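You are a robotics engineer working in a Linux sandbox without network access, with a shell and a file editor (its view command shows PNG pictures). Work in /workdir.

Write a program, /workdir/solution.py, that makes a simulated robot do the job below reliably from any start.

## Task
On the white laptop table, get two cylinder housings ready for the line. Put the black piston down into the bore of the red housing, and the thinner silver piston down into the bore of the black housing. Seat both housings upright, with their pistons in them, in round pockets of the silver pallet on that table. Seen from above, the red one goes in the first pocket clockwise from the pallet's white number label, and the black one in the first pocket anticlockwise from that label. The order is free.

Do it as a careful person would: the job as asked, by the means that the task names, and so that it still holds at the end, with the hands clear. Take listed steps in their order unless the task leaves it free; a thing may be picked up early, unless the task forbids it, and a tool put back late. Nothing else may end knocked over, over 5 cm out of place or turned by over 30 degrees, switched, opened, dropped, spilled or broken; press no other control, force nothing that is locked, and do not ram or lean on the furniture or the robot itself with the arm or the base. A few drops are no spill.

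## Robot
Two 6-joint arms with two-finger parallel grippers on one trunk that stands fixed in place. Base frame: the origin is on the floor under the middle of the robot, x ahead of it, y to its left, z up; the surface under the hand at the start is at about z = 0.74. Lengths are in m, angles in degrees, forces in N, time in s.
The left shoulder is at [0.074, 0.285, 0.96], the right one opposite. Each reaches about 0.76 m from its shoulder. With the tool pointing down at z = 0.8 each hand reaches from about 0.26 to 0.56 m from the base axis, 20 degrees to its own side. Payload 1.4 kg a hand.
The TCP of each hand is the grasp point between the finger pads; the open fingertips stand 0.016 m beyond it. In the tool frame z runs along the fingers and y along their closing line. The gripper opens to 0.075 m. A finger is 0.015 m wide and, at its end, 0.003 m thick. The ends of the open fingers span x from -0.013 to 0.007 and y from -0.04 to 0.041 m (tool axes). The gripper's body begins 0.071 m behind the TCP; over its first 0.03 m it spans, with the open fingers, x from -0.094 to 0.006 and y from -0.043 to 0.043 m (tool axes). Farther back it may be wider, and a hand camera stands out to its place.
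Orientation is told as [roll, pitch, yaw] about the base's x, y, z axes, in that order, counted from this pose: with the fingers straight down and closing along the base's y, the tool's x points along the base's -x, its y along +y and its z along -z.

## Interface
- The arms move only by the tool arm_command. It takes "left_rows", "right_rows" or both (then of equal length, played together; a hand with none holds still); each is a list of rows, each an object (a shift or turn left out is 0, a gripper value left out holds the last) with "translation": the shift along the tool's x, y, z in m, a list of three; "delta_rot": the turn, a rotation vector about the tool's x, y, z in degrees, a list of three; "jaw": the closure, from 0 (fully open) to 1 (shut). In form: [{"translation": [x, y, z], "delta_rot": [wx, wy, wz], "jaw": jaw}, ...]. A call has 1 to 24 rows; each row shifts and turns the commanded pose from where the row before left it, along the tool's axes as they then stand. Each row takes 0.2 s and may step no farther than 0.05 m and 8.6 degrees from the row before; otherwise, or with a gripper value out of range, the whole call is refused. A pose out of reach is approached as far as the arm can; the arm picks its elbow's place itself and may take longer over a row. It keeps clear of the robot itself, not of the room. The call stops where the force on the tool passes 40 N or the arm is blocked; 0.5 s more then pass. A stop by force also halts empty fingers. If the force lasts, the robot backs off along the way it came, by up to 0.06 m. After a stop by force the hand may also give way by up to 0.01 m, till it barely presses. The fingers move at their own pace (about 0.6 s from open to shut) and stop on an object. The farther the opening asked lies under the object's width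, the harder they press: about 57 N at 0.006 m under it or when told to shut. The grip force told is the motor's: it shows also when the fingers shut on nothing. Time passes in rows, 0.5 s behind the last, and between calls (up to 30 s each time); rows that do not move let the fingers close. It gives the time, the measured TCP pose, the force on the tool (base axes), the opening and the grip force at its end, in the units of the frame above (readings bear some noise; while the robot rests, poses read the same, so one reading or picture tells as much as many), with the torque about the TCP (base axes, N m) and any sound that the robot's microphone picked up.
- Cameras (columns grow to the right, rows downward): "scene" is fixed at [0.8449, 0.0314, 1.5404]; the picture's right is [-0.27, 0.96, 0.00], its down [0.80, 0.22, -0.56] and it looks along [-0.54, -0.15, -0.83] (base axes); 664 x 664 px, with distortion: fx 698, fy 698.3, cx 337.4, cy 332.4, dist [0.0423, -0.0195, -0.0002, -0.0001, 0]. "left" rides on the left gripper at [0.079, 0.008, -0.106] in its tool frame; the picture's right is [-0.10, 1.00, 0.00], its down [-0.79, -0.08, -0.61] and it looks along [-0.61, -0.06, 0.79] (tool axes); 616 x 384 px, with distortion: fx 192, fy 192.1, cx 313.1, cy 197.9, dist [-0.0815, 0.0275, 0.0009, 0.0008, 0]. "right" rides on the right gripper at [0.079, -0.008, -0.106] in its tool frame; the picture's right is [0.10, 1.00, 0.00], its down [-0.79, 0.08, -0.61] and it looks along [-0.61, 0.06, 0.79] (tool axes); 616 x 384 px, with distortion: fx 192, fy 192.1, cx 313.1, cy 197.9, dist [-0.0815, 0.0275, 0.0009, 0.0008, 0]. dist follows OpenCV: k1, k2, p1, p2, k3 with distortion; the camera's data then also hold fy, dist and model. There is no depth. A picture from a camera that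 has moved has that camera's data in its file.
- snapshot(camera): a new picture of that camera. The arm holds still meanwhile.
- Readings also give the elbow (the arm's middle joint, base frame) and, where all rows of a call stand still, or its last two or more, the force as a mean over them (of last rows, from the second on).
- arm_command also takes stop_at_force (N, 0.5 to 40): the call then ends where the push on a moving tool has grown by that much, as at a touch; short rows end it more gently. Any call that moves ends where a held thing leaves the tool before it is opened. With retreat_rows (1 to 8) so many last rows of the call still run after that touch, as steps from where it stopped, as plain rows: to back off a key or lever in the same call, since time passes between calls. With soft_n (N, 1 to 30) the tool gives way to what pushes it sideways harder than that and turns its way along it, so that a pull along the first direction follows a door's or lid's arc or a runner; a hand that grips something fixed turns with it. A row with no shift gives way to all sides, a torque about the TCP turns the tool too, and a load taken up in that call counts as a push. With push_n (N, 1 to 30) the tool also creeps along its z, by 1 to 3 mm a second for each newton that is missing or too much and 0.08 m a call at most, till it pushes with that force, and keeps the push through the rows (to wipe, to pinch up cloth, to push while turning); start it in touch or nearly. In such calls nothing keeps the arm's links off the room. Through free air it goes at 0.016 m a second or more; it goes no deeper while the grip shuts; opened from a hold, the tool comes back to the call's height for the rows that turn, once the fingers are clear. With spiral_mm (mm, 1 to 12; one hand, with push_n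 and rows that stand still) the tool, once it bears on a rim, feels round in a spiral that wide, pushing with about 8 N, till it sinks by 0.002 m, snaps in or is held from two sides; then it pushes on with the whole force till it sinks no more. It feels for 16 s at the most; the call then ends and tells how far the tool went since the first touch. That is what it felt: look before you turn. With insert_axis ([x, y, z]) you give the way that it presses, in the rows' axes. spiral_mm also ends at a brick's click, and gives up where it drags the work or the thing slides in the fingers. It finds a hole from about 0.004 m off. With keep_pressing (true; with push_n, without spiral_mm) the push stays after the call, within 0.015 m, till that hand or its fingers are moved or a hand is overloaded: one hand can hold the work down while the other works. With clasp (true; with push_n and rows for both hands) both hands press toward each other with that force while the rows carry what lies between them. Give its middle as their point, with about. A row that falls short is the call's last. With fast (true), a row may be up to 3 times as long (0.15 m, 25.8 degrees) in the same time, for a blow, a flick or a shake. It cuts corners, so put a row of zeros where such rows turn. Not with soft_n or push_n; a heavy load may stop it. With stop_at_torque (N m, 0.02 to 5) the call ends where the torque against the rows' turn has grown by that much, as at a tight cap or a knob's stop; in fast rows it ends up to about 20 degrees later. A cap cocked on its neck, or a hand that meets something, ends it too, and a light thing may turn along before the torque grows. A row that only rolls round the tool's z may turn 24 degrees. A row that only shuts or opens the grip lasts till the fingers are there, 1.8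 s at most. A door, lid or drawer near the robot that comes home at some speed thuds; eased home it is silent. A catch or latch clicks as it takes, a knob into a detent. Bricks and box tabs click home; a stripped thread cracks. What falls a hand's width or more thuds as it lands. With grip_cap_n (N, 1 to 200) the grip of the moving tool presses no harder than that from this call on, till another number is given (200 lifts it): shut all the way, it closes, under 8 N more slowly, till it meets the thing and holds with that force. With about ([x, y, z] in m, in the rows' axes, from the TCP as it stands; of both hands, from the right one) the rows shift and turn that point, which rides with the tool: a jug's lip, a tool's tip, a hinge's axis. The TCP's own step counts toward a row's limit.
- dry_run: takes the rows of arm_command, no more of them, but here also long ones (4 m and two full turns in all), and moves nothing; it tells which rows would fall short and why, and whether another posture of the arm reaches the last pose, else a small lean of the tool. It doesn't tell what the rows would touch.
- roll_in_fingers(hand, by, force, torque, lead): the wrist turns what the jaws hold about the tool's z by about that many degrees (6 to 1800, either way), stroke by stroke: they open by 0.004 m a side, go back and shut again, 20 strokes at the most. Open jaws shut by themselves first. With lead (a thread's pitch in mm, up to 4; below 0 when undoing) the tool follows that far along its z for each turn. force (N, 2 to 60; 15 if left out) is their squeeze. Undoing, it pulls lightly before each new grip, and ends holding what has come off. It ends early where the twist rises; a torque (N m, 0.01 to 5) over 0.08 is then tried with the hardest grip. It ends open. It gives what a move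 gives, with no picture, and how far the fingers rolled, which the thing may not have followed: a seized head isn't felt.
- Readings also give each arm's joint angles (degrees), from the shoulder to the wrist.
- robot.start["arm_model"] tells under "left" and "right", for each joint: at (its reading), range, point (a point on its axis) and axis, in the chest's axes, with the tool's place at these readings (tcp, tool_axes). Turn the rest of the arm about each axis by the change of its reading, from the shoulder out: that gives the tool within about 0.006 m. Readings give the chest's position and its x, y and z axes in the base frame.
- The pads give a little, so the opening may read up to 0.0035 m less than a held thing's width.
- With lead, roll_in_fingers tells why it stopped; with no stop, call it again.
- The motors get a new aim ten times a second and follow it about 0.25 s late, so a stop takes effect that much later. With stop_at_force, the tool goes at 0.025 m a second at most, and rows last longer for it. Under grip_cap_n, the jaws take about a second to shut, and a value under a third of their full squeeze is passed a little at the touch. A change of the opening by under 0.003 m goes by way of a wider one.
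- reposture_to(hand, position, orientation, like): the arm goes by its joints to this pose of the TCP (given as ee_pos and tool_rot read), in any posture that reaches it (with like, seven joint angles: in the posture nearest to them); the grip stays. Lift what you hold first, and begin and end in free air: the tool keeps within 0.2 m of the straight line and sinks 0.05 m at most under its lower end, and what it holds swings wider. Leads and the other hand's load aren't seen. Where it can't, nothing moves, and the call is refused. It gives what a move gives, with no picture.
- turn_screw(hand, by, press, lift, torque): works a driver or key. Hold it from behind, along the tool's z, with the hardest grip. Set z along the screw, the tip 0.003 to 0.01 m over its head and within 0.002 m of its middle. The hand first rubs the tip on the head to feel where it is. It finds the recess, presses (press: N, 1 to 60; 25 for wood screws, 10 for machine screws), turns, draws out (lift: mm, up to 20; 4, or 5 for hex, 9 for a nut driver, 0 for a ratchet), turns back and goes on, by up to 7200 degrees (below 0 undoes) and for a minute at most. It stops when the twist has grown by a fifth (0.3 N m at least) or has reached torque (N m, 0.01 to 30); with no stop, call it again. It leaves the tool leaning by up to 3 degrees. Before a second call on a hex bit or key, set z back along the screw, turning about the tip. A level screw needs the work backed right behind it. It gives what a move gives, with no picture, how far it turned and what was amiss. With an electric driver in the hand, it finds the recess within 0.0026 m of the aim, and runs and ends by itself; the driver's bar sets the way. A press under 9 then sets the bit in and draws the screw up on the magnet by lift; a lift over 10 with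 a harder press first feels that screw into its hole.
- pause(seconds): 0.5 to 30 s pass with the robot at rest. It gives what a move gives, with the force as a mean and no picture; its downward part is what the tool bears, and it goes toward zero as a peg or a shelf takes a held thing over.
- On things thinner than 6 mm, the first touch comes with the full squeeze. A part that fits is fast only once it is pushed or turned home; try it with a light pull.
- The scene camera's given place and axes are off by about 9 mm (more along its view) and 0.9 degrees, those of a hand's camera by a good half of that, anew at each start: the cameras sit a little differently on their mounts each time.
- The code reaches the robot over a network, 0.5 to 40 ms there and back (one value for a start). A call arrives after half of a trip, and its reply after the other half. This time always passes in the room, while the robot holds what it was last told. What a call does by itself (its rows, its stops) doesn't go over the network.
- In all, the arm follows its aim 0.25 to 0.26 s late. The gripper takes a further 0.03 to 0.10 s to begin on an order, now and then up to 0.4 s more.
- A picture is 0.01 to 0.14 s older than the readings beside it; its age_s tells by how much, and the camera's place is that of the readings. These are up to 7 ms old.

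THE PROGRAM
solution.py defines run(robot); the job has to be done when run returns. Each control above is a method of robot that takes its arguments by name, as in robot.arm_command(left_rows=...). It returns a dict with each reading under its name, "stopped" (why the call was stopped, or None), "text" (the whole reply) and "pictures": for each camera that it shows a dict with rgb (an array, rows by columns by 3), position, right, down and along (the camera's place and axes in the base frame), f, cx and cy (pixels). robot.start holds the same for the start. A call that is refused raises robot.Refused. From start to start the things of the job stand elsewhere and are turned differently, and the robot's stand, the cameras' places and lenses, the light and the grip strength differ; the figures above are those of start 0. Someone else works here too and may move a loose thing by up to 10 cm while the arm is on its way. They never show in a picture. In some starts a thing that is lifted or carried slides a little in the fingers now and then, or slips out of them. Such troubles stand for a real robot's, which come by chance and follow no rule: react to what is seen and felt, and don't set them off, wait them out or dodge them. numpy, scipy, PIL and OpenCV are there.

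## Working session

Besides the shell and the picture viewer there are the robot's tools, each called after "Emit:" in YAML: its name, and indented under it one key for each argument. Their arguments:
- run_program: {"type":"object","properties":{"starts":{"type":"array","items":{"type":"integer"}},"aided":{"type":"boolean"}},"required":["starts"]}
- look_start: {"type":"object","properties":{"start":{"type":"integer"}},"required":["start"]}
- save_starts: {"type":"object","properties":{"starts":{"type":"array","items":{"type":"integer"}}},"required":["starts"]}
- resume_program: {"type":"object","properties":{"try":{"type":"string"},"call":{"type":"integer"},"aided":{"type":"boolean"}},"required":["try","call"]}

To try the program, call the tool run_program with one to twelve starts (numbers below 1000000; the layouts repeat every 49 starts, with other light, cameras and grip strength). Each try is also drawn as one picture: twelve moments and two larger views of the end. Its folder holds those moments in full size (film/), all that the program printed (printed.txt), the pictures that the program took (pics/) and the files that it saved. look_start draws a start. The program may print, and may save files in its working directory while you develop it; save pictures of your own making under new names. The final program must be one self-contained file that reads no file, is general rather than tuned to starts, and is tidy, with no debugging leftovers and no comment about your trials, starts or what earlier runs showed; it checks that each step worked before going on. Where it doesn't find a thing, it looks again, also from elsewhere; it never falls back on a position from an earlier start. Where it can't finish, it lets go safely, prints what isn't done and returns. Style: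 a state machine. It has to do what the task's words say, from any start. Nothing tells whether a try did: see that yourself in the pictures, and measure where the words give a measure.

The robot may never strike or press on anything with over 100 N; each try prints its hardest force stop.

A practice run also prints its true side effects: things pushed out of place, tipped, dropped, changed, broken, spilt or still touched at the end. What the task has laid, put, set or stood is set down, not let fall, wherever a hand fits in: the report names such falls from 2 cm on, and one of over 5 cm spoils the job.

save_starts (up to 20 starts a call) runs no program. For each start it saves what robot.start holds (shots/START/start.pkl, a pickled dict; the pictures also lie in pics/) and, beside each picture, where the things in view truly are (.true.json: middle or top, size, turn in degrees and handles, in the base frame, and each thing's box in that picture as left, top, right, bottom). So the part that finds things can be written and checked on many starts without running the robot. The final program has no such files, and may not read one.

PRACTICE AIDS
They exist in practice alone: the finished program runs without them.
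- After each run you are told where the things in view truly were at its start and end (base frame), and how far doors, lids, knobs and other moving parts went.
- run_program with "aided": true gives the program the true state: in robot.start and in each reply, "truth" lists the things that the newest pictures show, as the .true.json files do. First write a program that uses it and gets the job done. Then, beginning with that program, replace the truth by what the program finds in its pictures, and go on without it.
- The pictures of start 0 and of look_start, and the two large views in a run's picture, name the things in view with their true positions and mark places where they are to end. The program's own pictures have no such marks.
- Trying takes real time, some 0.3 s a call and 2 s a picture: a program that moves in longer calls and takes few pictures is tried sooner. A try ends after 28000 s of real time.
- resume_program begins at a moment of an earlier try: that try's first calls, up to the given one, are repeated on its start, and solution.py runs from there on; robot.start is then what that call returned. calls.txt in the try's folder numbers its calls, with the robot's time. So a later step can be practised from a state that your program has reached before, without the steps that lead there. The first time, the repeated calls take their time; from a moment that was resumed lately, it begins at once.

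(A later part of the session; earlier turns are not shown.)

```bash
cd /workdir; ls dev dev/src; wc -l dev/src/*.py; ls runs | tail -20
```

```text
dev:
bak
brief.sh
build.py
cam.py
cells.pkl
common.py
d1.py
d2.py
d3.py
d4.py
d5.py
d6.py
d7.py
dbg.py
ds.py
e1.py
e2.py
e3.py
e4.py
e5.py
e6.py
ed.py
f1.py
f2.py
f3.py
f4.py
f5.py
f6.py
f7.py
false0.pkl
false1.pkl
finger.npy
fingfit.pkl
fit0.py
flow.sh
g1.py
g2.py
g3.py
g4.py
g5.py
g6.py
k1.py
kin.py
l1.py
l2.py
l3.py
lay.py
lib.py
lidm.py
lint.py
lp1.py
lp2.py
lp3.py
lp4.py
mounts.pkl
moves.py
o0.txt
o1.txt
p1.py
p2.py
p3.py
p4.py
palavg.npy
palavg.py
pl.py
plot.py
r1.py
r2.py
r3.py
r4.py
reach.py
seated.pkl
seg.sh
sim.py
slides.sh
sp0.py
sp1.py
sp2.py
sp3.py
sp4.py
sp5.py
sp6.py
sp7.py
sp8.py
src
summ.py
t1.pkl
t1.py
t2.pkl
t2.py
t3.py
t4.py
t5.py
u1.py
u2.py
u3.py
u4.py
u5.py
v1.py
v2.py
viz.py
w1.py
w2.py
w3.py
x1.py
x2.py
x3.py
x4.py
x5.py
xlib.py

dev/src:
00_head.py
10_kinematics.py
20_edges.py
30_shapes.py
40_arm.py
50_find.py
55_world.py
60_plan.py
65_watch.py
70_job.py
   106 dev/src/00_head.py
    77 dev/src/10_kinematics.py
   181 dev/src/20_edges.py
   265 dev/src/30_shapes.py
   186 dev/src/40_arm.py
   165 dev/src/50_find.py
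   110 dev/src/55_world.py
   331 dev/src/60_plan.py
   148 dev/src/65_watch.py
   466 dev/src/70_job.py
  2035 total
014_start35
015_start12
016_start101
016_start107
017_start107
017_start15
017_start24
017_start31
017_start36
017_start44
017_start48
017_start8
018_start107
018_start17
018_start42
018_start43
018_start44
018_start47
018_start48
018_start8
```

```bash
cd /workdir/dev/src; cat 00_head.py 10_kinematics.py 20_edges.py 30_shapes.py
```

```text
"""Put two pistons into their cylinder housings and seat the housings in the pallet.

Lengths are in metres and angles in radians. Poses are 4 x 4 matrices in the base frame.
"""
import copy
import functools
import itertools
import operator
from collections import Counter, defaultdict
from dataclasses import dataclass, replace

import cv2
import numpy as np
from scipy import sparse
from scipy.linalg import block_diag
from scipy.sparse.csgraph import dijkstra
from scipy.spatial.transform import Rotation

DEG = np.pi / 180
MM = 0.001
X, Y, Z = np.eye(3)
TABLE_Z = 0.74


# ---------------------------------------------------------------- geometry

def turn(vector):
    """Rotation matrix of a rotation vector, or of each of a list of them."""
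    return Rotation.from_rotvec(np.array(vector, float)).as_matrix()


def turn_of(rotation):
    """Rotation vector of a rotation matrix."""
    return cv2.Rodrigues(np.ascontiguousarray(rotation))[0].ravel()


def frame(origin=(0, 0, 0), rotation=np.eye(3)):
    """A pose, or an array of them."""
    pose = np.zeros(np.broadcast_shapes(np.shape(origin)[:-1], np.shape(rotation)[:-2]) + (4, 4))
    pose[..., :3, :3], pose[..., :3, 3], pose[..., 3, 3] = rotation, origin, 1
    return pose


def inverse(pose):
    return frame(-pose[:3, 3] @ pose[:3, :3], pose[:3, :3].T)


def carry(pose, points):
    """Points given in the frame `pose`, in the frame that `pose` is given in."""
    return np.asarray(points) @ pose[:3, :3].T + pose[:3, 3]


def shifted(pose, shift):
    return frame(pose[..., :3, 3] + shift, pose[..., :3, :3])


def twisted(pose, twist):
    """The pose shifted by twist[:3] and turned about its own origin by twist[3:]."""
    return frame(pose[..., :3, 3] + twist[..., :3], turn(twist[..., 3:]) @ pose[..., :3, :3])


def twist_between(start, end):
    return np.r_[end[:3, 3] - start[:3, 3], turn_of(end[:3, :3] @ start[:3, :3].T)]


def length(vectors):
    return np.linalg.norm(vectors, axis=-1)


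def unit(vectors):
    return vectors / np.maximum(length(vectors), 1e-12)[..., None]


def heading(angle):
    return np.stack([np.cos(angle), np.sin(angle), 0 * angle], -1)


def angle_between(a, b):
    return np.arccos(np.clip(np.sum(unit(a) * unit(b), -1), -1, 1))


def bearing(vector):
    return np.arctan2(vector[..., 1], vector[..., 0])


def levelled(pose, z):
    """The level pose at height z that has this pose's place and heading."""
    return frame([*pose[:2, 3], z], turn(bearing(pose[:2, 0]) * Z))


def upright_to(axis):
    """The shortest rotation that takes z to an axis."""
    return turn(heading(bearing(axis) + 90 * DEG) * angle_between(Z, axis))


def tilt_of(pose):
    return angle_between(pose[:3, 2], Z)


def grid(*axes):
    return np.stack(np.meshgrid(*axes, indexing="ij"), -1).reshape(-1, len(axes))


def span(half, step):
    count = int(round(half / step))
    return np.arange(-count, count + 1) * step
# ---------------------------------------------------------------- kinematics
# Joints are counted as on the right arm: swing, shoulder, elbow, wrist pitch, wrist yaw, roll.

SHOULDER_OUT, SHOULDER_Z = 0.02, 0.96
UPPER_ARM = 0.264
FOREARM = np.array([0.245, 0.0, 0.06])
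WRIST_LINK = 0.074
TCP_FROM_WRIST = np.array([0.044, 0.0, 0.1663])
TOOL_AT_HOME = turn(90 * DEG * Y)
TOOL_DOWN = np.diag([-1.0, 1.0, -1.0])
JOINT_LOW = np.array([-140, -85, 28, -86, -80, -116]) * DEG
JOINT_HIGH = np.array([140, 115, 170, 86, 80, 116]) * DEG
# The last stretch before each limit, and the cost of using it up. A straight elbow is weak along the arm.
JOINT_ZONE = np.array([15, 15, 32, 18, 15, 15]) * DEG
JOINT_COST = np.array([3, 3, 6, 3, 3, 2])


def turns(axis, angles):
    """Rotation matrices about a coordinate axis, for any array of angles."""
    skew = np.cross(np.eye(3), axis)
    angles = np.asarray(angles)[..., None, None]
    return np.eye(3) + np.sin(angles) * skew + (1 - np.cos(angles)) * (skew @ skew)


def link_frames(base, joints):
    """(origin, axes) of the six joints and of the tool; joints may be an array of postures."""
    swing, shoulder, elbow, pitch, yaw, roll = np.moveaxis(joints, -1, 0)
    steps = [(np.zeros(3), Z, swing), (SHOULDER_OUT * X, Y, shoulder), (UPPER_ARM * Z, Y, elbow - 90 * DEG),
             (FOREARM, Y, pitch), (WRIST_LINK * X, -Z, yaw), (np.zeros(3), X, roll)]
    origin, axes, links = base, np.eye(3), []
    for offset, axis, angle in steps:
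        origin = origin + axes @ offset
        axes = axes @ turns(axis, angle)
        links.append((origin, axes))
    axes = axes @ TOOL_AT_HOME
    return links + [(origin + axes @ TCP_FROM_WRIST, axes)]


def tool_pose(base, joints):
    return frame(*link_frames(base, joints)[-1])


def jacobian(base, joints, point):
    """Shift and turn of a point that rides with the tool, per unit turn of each joint."""
    links = link_frames(base, joints)
    axes = [rotation @ axis for (_, rotation), axis in zip(links, (Z, Y, Y, Y, -Z, X))]
    return np.array([np.r_[np.cross(axis, point - origin), axis] for (origin, _), axis in zip(links, axes)]).T


def solve_joints(base, poses, stretch=False):
    """Elbow-up joint angles for a tool pose or an array of them; where the arm is too short, nan or stretched out."""
    rotation = poses[..., :3, :3]
    wrist = poses[..., :3, 3] - rotation @ TCP_FROM_WRIST - base
    swing = np.arctan2(wrist[..., 1], wrist[..., 0])
    rest = turns(Z, -swing) @ rotation @ TOOL_AT_HOME.T
    slope = np.arctan2(-rest[..., 2, 0], rest[..., 0, 0])
    yaw = -np.arcsin(np.clip(rest[..., 1, 0], -1, 1))
    roll = np.arctan2(-rest[..., 1, 2], rest[..., 1, 1])
    out = length(wrist[..., :2]) - SHOULDER_OUT - WRIST_LINK * np.cos(slope)
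    up = wrist[..., 2] + WRIST_LINK * np.sin(slope)
    forearm = length(FOREARM)
    cosine = (out ** 2 + up ** 2 - UPPER_ARM ** 2 - forearm ** 2) / (2 * UPPER_ARM * forearm)
    bend = np.arccos(np.clip(cosine, -1, 1) if stretch else np.where(np.abs(cosine) <= 1, cosine, np.nan))
    shoulder = np.arctan2(out, up) - np.arctan2(forearm * np.sin(bend), UPPER_ARM + forearm * np.cos(bend))
    elbow = bend + np.arctan2(FOREARM[2], FOREARM[0])
    return np.stack([swing, shoulder, elbow, slope - shoulder - elbow + 90 * DEG, yaw, roll], -1)


def joint_strain(joints):
    """Cost of a posture for coming near the joints' limits; infinite where it is out of reach."""
    room = np.nan_to_num(np.minimum(joints - JOINT_LOW, JOINT_HIGH - joints), nan=-1.0)
    return np.where(room.min(-1) > 0, (1 - room / JOINT_ZONE).clip(0) ** 2 @ JOINT_COST, np.inf)


def tool_axes(azimuth, lean, roll):
    """Tool pointing down, rolled about its fingers, then leant so that they point toward `azimuth`."""
    return turns(Z, azimuth) @ turns(Y, -np.asarray(lean)) @ TOOL_DOWN @ turns(Z, roll)
# ---------------------------------------------------------------- pictures and outline fitting
# An outline is an array of edge samples: point, tangent, outward normal and the sign of the
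# step in brightness along that normal (0 where either may show).

GREY = np.array([0.3, 0.5, 0.2], np.float32)
GAMMA = 2.2
BLEED_SPREAD = 0.15             # pixels by which cameras differ in how far they shift edges to the bright side
CHANCE = 0.2                    # share of an outline that finds some edge wherever it is put


def camera_pose(picture):
    axes = np.array([picture["right"], picture["down"], picture["along"]]).T
    left, _, right = np.linalg.svd(axes)
    return frame(picture["position"], left @ right)


class View:
    """A picture with its lens and the camera's pose; `hidden` marks what the fingers cover."""

    def __init__(self, picture, pose):
        self.rgb = picture["rgb"].astype(np.float32)
        self.light = (self.rgb / 255) ** GAMMA
        self.pose = pose
        self.focal = np.array([picture["f"], picture["fy"]])
        self.middle = np.array([picture["cx"], picture["cy"]])
        self.lens = np.array(picture["dist"], float)
        self.size = np.array(self.rgb.shape[1::-1])
        self.hidden = np.zeros(self.rgb.shape[:2], np.uint8)
        self.smoothed = functools.cache(lambda channel: cv2.GaussianBlur(self.rgb @ np.float32(channel), (0, 0), 0.8))

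    @property
    def eye(self):
        return self.pose[:3, 3]

    def project(self, points):
        local = (points - self.eye) @ self.pose[:3, :3]
        x, y = (local[..., i] / np.maximum(local[..., 2], 1e-4) for i in (0, 1))
        k1, k2, p1, p2, k3 = self.lens
        r2 = np.minimum(x * x + y * y, 1.2 * np.sum((self.middle / self.focal) ** 2))
        gain = 1 + r2 * (k1 + r2 * (k2 + r2 * k3)) + 2 * (p1 * y + p2 * x).clip(-0.01, 0.01)
        return np.stack([x * gain + p2 * r2, y * gain + p1 * r2], -1) * self.focal + self.middle

    def on_level(self, pixels, z):
        """Where the rays through these pixels meet the level plane at height z."""
        flat = (np.reshape(pixels, (-1, 1, 2)) - self.middle) / self.focal
        flat = cv2.undistortPoints(flat, np.eye(3), self.lens)[:, 0]
        rays = np.c_[flat, np.ones(len(flat))] @ self.pose[:3, :3].T
        return self.eye + rays * ((z - self.eye[2]) / np.minimum(rays[:, 2:], -1e-3))

    def shows(self, pixels, border=3):
        inside = np.all((pixels >= border) & (pixels < self.size - border), -1)
        columns, rows = np.moveaxis(np.clip(pixels, 0, self.size - 1).astype(int), -1, 0)
        return inside & (self.hidden[rows, columns] == 0)

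    def hide(self, corners):
        """Mark what a convex body with these corners covers."""
        pixels = np.round(self.project(corners).clip(-2000, 2000)).astype(np.int32)
        self.hidden = cv2.fillConvexPoly(self.hidden.copy(), cv2.convexHull(pixels), 1)

    def without(self, parts):
        """A copy of the view in which these parts, given with their poses, are hidden too."""
        view = copy.copy(self)
        for part, pose in parts:
            part.hide(view, pose)
        return view

    def scale(self, point):
        """Pixels per metre at a point."""
        return self.focal[0] / length(point - self.eye)


def sample(image, pixels, method=cv2.INTER_LINEAR):
    rows = np.atleast_2d(np.clip(pixels, -1e4, 1e4)).astype(np.float32)
    values = cv2.remap(image, rows.reshape(len(rows), -1, 2), None, method, borderMode=cv2.BORDER_REPLICATE)
    return values.reshape(pixels.shape[:-1] + image.shape[2:])


def ring(radius, z, count, sign, centre=(0, 0)):
    out = heading((np.arange(count) + 0.5) * 2 * np.pi / count)
    return np.c_[radius * out + [*centre, z], np.cross(Z, out), out, np.full(count, sign)]


def circles(radius, *heights):
    """Points round the z axis at these heights."""
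    return np.vstack([ring(radius, z, 20, 0)[:, :3] for z in heights])


def line(start, end, count, out, sign):
    start, end = np.array(start, float), np.array(end, float)
    points = start + np.outer((np.arange(count) + 0.5) / count, end - start)
    return np.c_[points, np.tile([*unit(end - start), *out, sign], (count, 1))]


def polygon(corners, spacing, sign):
    """Level polygon through corners given anticlockwise."""
    corners = np.c_[corners, np.zeros(len(corners))]
    return np.vstack([line(a, b, max(2, int(length(b - a) / spacing)), np.cross(unit(b - a), Z), sign)
                      for a, b in zip(corners, np.roll(corners, -1, 0))])


def placed_outline(pose, edges):
    """An outline given in the frame `pose`, in the frame that `pose` is given in."""
    return np.c_[carry(pose, edges[:, :3]), edges[:, 3:6] @ pose[:3, :3].T, edges[:, 6:9] @ pose[:3, :3].T, edges[:, 9]]


def in_picture(view, edges, pose):
    """Edge samples as points in the room, as pixels, and as unit normals in the picture."""
    points, *directions = np.split(placed_outline(pose, edges)[:, :9], 3, axis=1)
    pixels = view.project(points)
    along, out = (view.project(points + 1e-4 * direction) - pixels for direction in directions)
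    normals = unit(along)[:, ::-1] * [1, -1]
    return points, pixels, normals * np.sign(np.sum(normals * out, 1))[:, None]


def nearest_steps(light, pixels, normals, signs, reach):
    """Offset along each normal to the most telling step in brightness, and that step's signed height.

    The lens blurs light, not pixel values, so a step's middle is sought in linear light.
    """
    offsets = np.arange(-reach - 1.5, reach + 1.6, 0.5)
    rays = pixels[:, None] + offsets[:, None] * normals[:, None]
    sideways = (normals[:, ::-1] * [0.7, -0.7])[:, None]
    profile = sum(sample(light, rays + k * sideways, cv2.INTER_CUBIC) for k in (-1, 0, 1)) / 3
    shown = 255 * profile.clip(0) ** (1 / GAMMA)
    slope, height = profile[:, 2:] - profile[:, :-2], shown[:, 3:-1] - shown[:, 1:-3]
    slope = np.where(signs[:, None] == 0, np.abs(slope), slope * signs[:, None])
    before, peak, after, offsets = slope[:, :-2], slope[:, 1:-1], slope[:, 2:], offsets[2:-2]
    merit = np.abs(height) * ((peak >= before) & (peak >= after) & (peak > 0)) * np.exp(-0.5 * (offsets / reach) ** 2)
    best = (np.arange(len(pixels)), merit.argmax(1))
    bend = np.minimum((before - 2 * peak + after)[best], -1e-9)
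    found = merit[best] > 0
    return found * (offsets[best[1]] + 0.25 * (before - after)[best] / bend), found * height[best]


@dataclass
class Fit:
    pose: np.ndarray
    covariance: np.ndarray      # of a twist of the pose
    support: float              # share of the visible samples that lie on an edge
    seen: float                 # share of the samples that are visible
    evidence: float             # samples on an edge, beyond what chance would give
    merit: float = 0.0          # of a part's fit: about 1 where the part shows as clearly as it usually does


def fit_outline(view, shape, guess, spread, axes=np.eye(3), reach=4.0):
    """Pose at which a shape's outline lies on the picture's edges.

    `spread` says how far the pose may be from the guess, along and about `axes`.
    """
    light = view.light @ shape.channel
    basis = block_diag(axes, axes, 1)
    prior = basis @ np.diag(np.r_[spread, BLEED_SPREAD] ** -2.0) @ basis.T
    pose = guess
    for reach in (reach, reach, 0.5 * reach + 0.75, 1.5, 1.5, 1.5):
        edges = shape.outline(carry(inverse(pose), view.eye))
        points, pixels, normals = in_picture(view, edges, pose)
        offsets, steps = nearest_steps(light, pixels, normals, edges[:, 9], reach)
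        visible = view.shows(pixels)
        trust = visible * steps ** 2 / (steps ** 2 + shape.faint ** 2)
        moves = np.array([axis + 0 * points for axis in np.eye(3)] + [np.cross(axis, points - pose[:3, 3]) for axis in np.eye(3)])
        slopes = np.c_[np.sum((view.project(points + 1e-5 * moves) - pixels) * normals, -1).T / 1e-5, np.sign(steps)]
        change, pull = np.zeros(7), prior @ np.r_[twist_between(pose, guess), shape.bleed]
        for tolerance in np.array([1, 0.5, 0.25, 0.25, 0.25]) * reach:
            weights = trust / (1 + ((offsets - slopes @ change) / tolerance) ** 2)
            information = slopes.T @ (slopes * weights[:, None]) / 0.5 ** 2 + prior
            change = np.linalg.solve(information, slopes.T @ (weights * offsets) / 0.5 ** 2 + pull)
        pose = twisted(pose, change[:6])
    found, count = weights.sum(), visible.sum()
    return Fit(pose, np.linalg.inv(information)[:6, :6], found / max(count, 1), visible.mean(), found - CHANCE * count)


def best_shift(view, shape, guess, shifts):
    """The guess moved by that one of the shifts at which its outline meets the most edges."""
    image = view.smoothed(tuple(shape.channel))
    edges = shape.outline(carry(inverse(guess), view.eye))
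    points, _, normals = in_picture(view, edges, guess)
    pixels = view.project(points + shifts[:, None])
    steps = sample(image, pixels + normals) - sample(image, pixels - normals)
    steps = np.where(edges[:, 9] == 0, 0.5 * np.abs(steps), steps * edges[:, 9])
    scores = np.sum((np.tanh(steps / (3 * shape.faint)) - CHANCE) * view.shows(pixels), 1)
    return shifted(guess, shifts[scores.argmax()]), scores.max()
# ---------------------------------------------------------------- the things and their outlines

class Shape:
    """Something with an outline, and how its edges show."""
    channel = GREY              # the mix of colours in which they show best
    faint = 6.0                 # a step in brightness that is only half believed
    bleed = 0.0                 # pixels by which they seem to lie toward their bright side


@dataclass(frozen=True)
class Turned(Shape):
    """A turned part: cylinders (radius, foot, top) stacked on its z axis, and rings on its top face."""
    colour: str
    kind: str
    cylinders: tuple
    rings: tuple                # (radius, sign)
    shades: tuple               # of its sides, its ends and what lies in each ring, against the surroundings
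    foot_sign: int = 1          # of the edges under its cylinders

    def __str__(self):
        return f"{self.colour} {self.kind}"

    @property
    def shiny(self):
        return self.colour == "silver"

    @property
    def channel(self):
        return Y.astype(np.float32) if self.colour == "red" else GREY

    @property
    def faint(self):
        return 3.0 if self.shiny else 6.0

    @property
    def clarity(self):
        """What its edges and shades usually score where it truly is."""
        return 1.55 if not self.shiny else 1.3 if self.kind == "piston" else 1.1

    @property
    def bleed(self):
        return 0.35 if self.colour == "red" else 0.0

    @property
    def sunk(self):
        """A housing as it shows when a pocket may hide its foot."""
        (radius, _, top), *others = self.cylinders
        return self if others else replace(self, cylinders=((radius, Pallet.pocket_depth + MM, top),))

    @property
    def aloft(self):
        """The part as it shows in the hand, where a shiny one has no shadow at its foot."""
        return replace(self, foot_sign=0) if self.shiny else self

    @property
    def radius(self):
        return self.cylinders[0][0]

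    @property
    def height(self):
        return self.cylinders[-1][2]

    @property
    def grip_point(self):
        return (self.height - (10 * MM if self.kind == "housing" else 3 * MM)) * Z

    @property
    def grip_width(self):
        return 2 * self.cylinders[-1][0]

    @property
    def lying_tilt(self):
        (radius, _, disc_top), (top_radius, _, top) = self.cylinders[0], self.cylinders[-1]
        return 90 * DEG + np.arctan2(radius - top_radius, top - disc_top)

    def middle(self, pose):
        return carry(pose, 0.5 * self.height * Z)

    def lowest(self, pose):
        """Height of its lowest point."""
        rise = pose[2, 2]
        spread = np.sqrt(max(1 - rise ** 2, 0))
        return pose[2, 3] + min(z * rise - radius * spread for radius, *ends in self.cylinders for z in ends)

    def resting(self, place, axis, floor):
        """Its pose with the middle over a place, the axis as given and the lowest point on a floor."""
        pose = frame(np.array([*place[:2], 0]) - 0.5 * self.height * axis, upright_to(axis))
        return shifted(pose, (floor - self.lowest(pose)) * Z)

    def resting_axes(self):
        """The ways it can come to rest: upright, on its side, or leaning on something."""
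        tilts = [(0, 1), (self.lying_tilt, 16), (22 * DEG, 8)]
        return [np.sin(tilt) * heading(2 * np.pi * k / count) + np.cos(tilt) * Z
                for tilt, count in tilts for k in range(count)]

    def outline(self, eye):
        edges, distance = [], max(length(eye[:2]), 1e-6)
        for radius, foot, top in self.cylinders:
            for z, beyond in ((foot, eye[2] < foot), (top, eye[2] > top)):
                circle = ring(radius, z, int(12 + 1500 * radius), self.foot_sign if z == foot else 1)
                crease = beyond & (circle[:, 6:8] @ eye[:2] > radius)
                if self.shiny and z == top:
                    circle[:, 9] = np.where(crease, -1, 0)
                elif z == foot > 0 and not self.shiny:
                    continue
                edges.append(circle if self.shiny else circle[~crease])
            if distance > radius and top - foot > 5 * MM:
                for side in (-1, 1):
                    out = heading(np.arctan2(eye[1], eye[0]) + side * np.arccos(radius / distance))
                    count = int(600 * (top - foot) * distance / length(eye)) + 1
                    edges.append(line(radius * out + foot * Z, radius * out + top * Z, count, out, int(not self.shiny)))
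        edges += [ring(radius, self.height, int(8 + 1500 * radius), sign) for radius, sign in self.rings]
        edges = np.vstack(edges)
        return edges[~self.covers(edges[:, :3], eye)]

    def faces(self, eye):
        """The shade and the corners of each face that shows, the farthest first."""
        side, end, *inside = self.shades
        faces = []
        for radius, foot, top in sorted(self.cylinders, reverse=bool(eye[2] > self.cylinders[0][2])):
            faces.append((side, circles(radius, foot, top)))
            if not foot < eye[2] < top:
                faces.append((end, circles(radius, np.clip(eye[2], foot, top))))
        if eye[2] > self.height:
            faces += [(shade, circles(radius, self.height)) for (radius, _), shade in zip(self.rings, inside)][::-1]
        return faces

    def covers(self, points, eye):
        """Whether the part stands between each point and the eye."""
        rays, covered = eye - points, np.zeros(len(points), bool)
        rise = np.where(np.abs(rays[:, 2]) < 1e-9, 1e-9, rays[:, 2])
        closest = -np.sum(points[:, :2] * rays[:, :2], 1) / np.maximum(length(rays[:, :2]) ** 2, 1e-12)
        for radius, foot, top in self.cylinders:
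            ends = np.sort((np.array([[foot + 1e-5], [top - 1e-5]]) - points[:, 2]) / rise, 0).clip(0, 1)
            nearest = points + np.clip(closest, *ends)[:, None] * rays
            covered |= (ends[1] > ends[0]) & (length(nearest[:, :2]) < radius - 0.05 * MM)
        return covered

    def hide(self, view, pose):
        """Mark in a view what the part covers."""
        for radius, *ends in self.cylinders:
            view.hide(carry(pose, circles(radius + MM, *ends)))


HOUSING_BODY = ((19.9 * MM, 0, 25 * MM),)
BORE_FLOOR = 3 * MM
ROD = (4 * MM, 3 * MM, 24 * MM)
RED_HOUSING = Turned("red", "housing", HOUSING_BODY, ((10.4 * MM, 1), (12.7 * MM, -1)), (-1.0, -1.2, -1.5, -1.2))
BLACK_HOUSING = Turned("black", "housing", HOUSING_BODY, ((8.5 * MM, 1), (11.7 * MM, -1)), (-1.3, -1.9, -2.4, -1.3))
SILVER_HOUSING = Turned("silver", "housing", HOUSING_BODY, ((10.4 * MM, 1), (12.7 * MM, -1)), (-0.2, -0.3, -0.8, 0))
BLACK_PISTON = Turned("black", "piston", ((10 * MM, 0, 3 * MM), ROD), (), (-1.6, -1.6))
SILVER_PISTON = Turned("silver", "piston", ((8 * MM, 0, 3 * MM), ROD), ((2.2 * MM, 1),), (-0.3, 0.03, -0.7))
PARTS = (RED_HOUSING, BLACK_HOUSING, SILVER_HOUSING, BLACK_PISTON, SILVER_PISTON)


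@dataclass
class RodEnd(Shape):
    """What shows of a piston that is down in its bore."""
    piston: Turned
    channel, faint = np.float32([0.7, 0.2, 0.1]), 4.0

    def outline(self, eye):
        radius, _, top = ROD
        sign = -1 if self.piston.shiny else 1
        end = ring(radius, top, 20, sign)
        sides = [heading(bearing(eye) + side * 90 * DEG) for side in (-1, 1)]
        return np.vstack([end[end[:, 6:9] @ eye < 0]]
                         + [line(radius * out + top * Z, radius * out + (top - 6 * MM) * Z, 3, out, sign) for out in sides])


class Cell(Shape):
    """The fixed furniture, in a frame on the table under the end of the laptop's hinge.

    x runs along the hinge away from the laptop, y toward the front of the keyboard.
    """
    faint = 5.0
    table = np.array([[-570, -404], [410, -370], [385, 435], [-595, 401]]) * MM
    paper = np.array([[111, -298], [407, -288], [400, -77], [104, -87]]) * MM
    laptop = np.array([[-370, -12], [0, -12], [0, 250], [-370, 250]]) * MM
    laptop_height, table_thickness = 24 * MM, 28 * MM
    lead = np.array([[35, 162], [100, 167], [190, 182], [250, 187], [310, 181], [370, 159], [430, 118]]) * MM
    work_middle = np.array([180, 130, 0]) * MM

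    @classmethod
    def outline(cls, eye):
        laptop = polygon(cls.laptop, 5 * MM, 1)
        laptop = laptop[laptop[:, 1] > cls.laptop[0, 1] + MM]
        laptop[:, 2] = cls.laptop_height * (np.sum((eye - laptop[:, :3]) * laptop[:, 6:9], 1) < 0)
        table = polygon(cls.table, 8 * MM, -1)
        table = table[table[:, 0] > -0.1]
        underside = table[np.sum((eye - table[:, :3]) * table[:, 6:9], 1) > 0.1]
        underside[:, 2], underside[:, 9] = -cls.table_thickness, 0
        return np.vstack([laptop, table, underside, polygon(cls.paper, 5 * MM, -1)])


class Laptop(Shape):
    """The corner of the laptop as it shows from nearby, in the cell's frame."""
    faint = 10.0
    lid = frame(29 * MM * Z, turn(125 * DEG * X))       # y runs up the lid, z out of its back
    lid_faces = np.array([-5, 7]) * MM
    screen = np.array([[-15, 200, -3], [-15, 20, -3], [-120, 20, -3]]) * MM

    @classmethod
    def outline(cls, eye):
        beside, _, behind = carry(inverse(cls.lid), eye)
        lid = [line((0, 0.01, z), (0, 0.2, z), 40, out * Z if beside > 0 else X, 1)
               for z, out in zip(cls.lid_faces, (-1, 1)) if (beside > 0) != ((behind - z) * out > 0)]
        if behind < -0.01:
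            lid += [line(*cls.screen[:2], 36, X, -1), line(*cls.screen[1:], 24, -Y, -1)]
        rear, z = Cell.laptop[0, 1], MM if beside > 0 else Cell.laptop_height
        base = [line((0, rear + 4 * MM, z), (0, 0.13, z), 30, -Z if beside > 0 else X, 1)]
        if beside > 0.02 and eye[1] > 0:
            base.append(line((0, rear, 3 * MM), (0, rear, 21 * MM), 8, -Y, 1))
        return np.vstack([placed_outline(cls.lid, edges) for edges in lid] + base)


class Pallet(Shape):
    """The pallet's top face; its x axis points at the number label."""
    top_z = 0.781
    half_size = np.array([62, 88.5]) * MM
    pocket = np.array([34, 55.5]) * MM
    pocket_depth = 4 * MM
    edges = np.vstack(
        [ring(20.6 * MM, 0.25 * MM, 48, 1, (sx * 34 * MM, sy * 55.5 * MM)) for sx in (-1, 1) for sy in (-1, 1)]
        + [ring(4.1 * MM, 0, 12, 1, (sx * 11 * MM, sy * 72.5 * MM)) for sx in (-1, 1) for sy in (-1, 1)]
        + [ring(2.6 * MM, 0, 12, 1),
           polygon(np.array([[41, -23.2], [56.6, -23.2], [56.6, 27.2], [41, 27.2]]) * MM, 2 * MM, -1),
           polygon(np.array([[57.2, -71.3], [57.2, 71.3], [46.2, 82.3], [-46.2, 82.3], [-57.2, 71.3],
                             [-57.2, -71.3], [-46.2, -82.3], [46.2, -82.3]]) * MM, 4 * MM, 0)])

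    @classmethod
    def outline(cls, eye):
        return cls.edges


@dataclass
class Fingers(Shape):
    """The two fingers at a given opening, in the tool frame."""
    width: float
    faint = 8.0
    # One finger, with y counted outward from its pad: three corners of its back, three of its pad.
    corners = np.array([[6.8, 2.95, 15.4], [6.9, 7.65, -11.8], [7.2, 18.1, -37.3],
                        [-2.6, 0, 17.1], [-16.8, 0, 1.6], [-32.6, 0, -22.6]]) * MM

    def placed(self, points, side):
        return (points + 0.5 * self.width * Y) * [1, side, 1]

    def outline(self, eye):
        edges = []
        for side in (-1, 1):
            corners = self.placed(self.corners, side)
            for first, count, out in ((0, 12, 1), (1, 10, 1), (3, 5, -1), (4, 8, -1)):
                start, step = corners[first], corners[first + 1] - corners[first]
                edges.append(line(start + 0.12 * step, start + 0.85 * step, count, side * out * Y, 1))
            tip = corners[0] - side * 1.4 * MM * Y
            edges.append(line(tip - 0.3 * MM * Y, tip + 0.3 * MM * Y, 3, Z, 1))
        return np.vstack(edges)

    def hide(self, view, tool):
        """Mark in a hand camera's view what the fingers cover."""
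        root = np.array([[7, 32, -66], [7, 0, -66], [-75, 0, -66], [7, 0, -12]]) * MM
        tip = np.r_[self.corners[[0, 1, 3, 4]], [[6.7 * MM, 0, 15.3 * MM], root[3]]]
        for side, block in itertools.product((-1, 1), (tip, np.r_[self.corners[[1, 2, 4, 5]], root])):
            view.hide(carry(tool, self.placed(block, side)))
        view.hidden = cv2.dilate(view.hidden, np.ones((4, 4), np.uint8))
```

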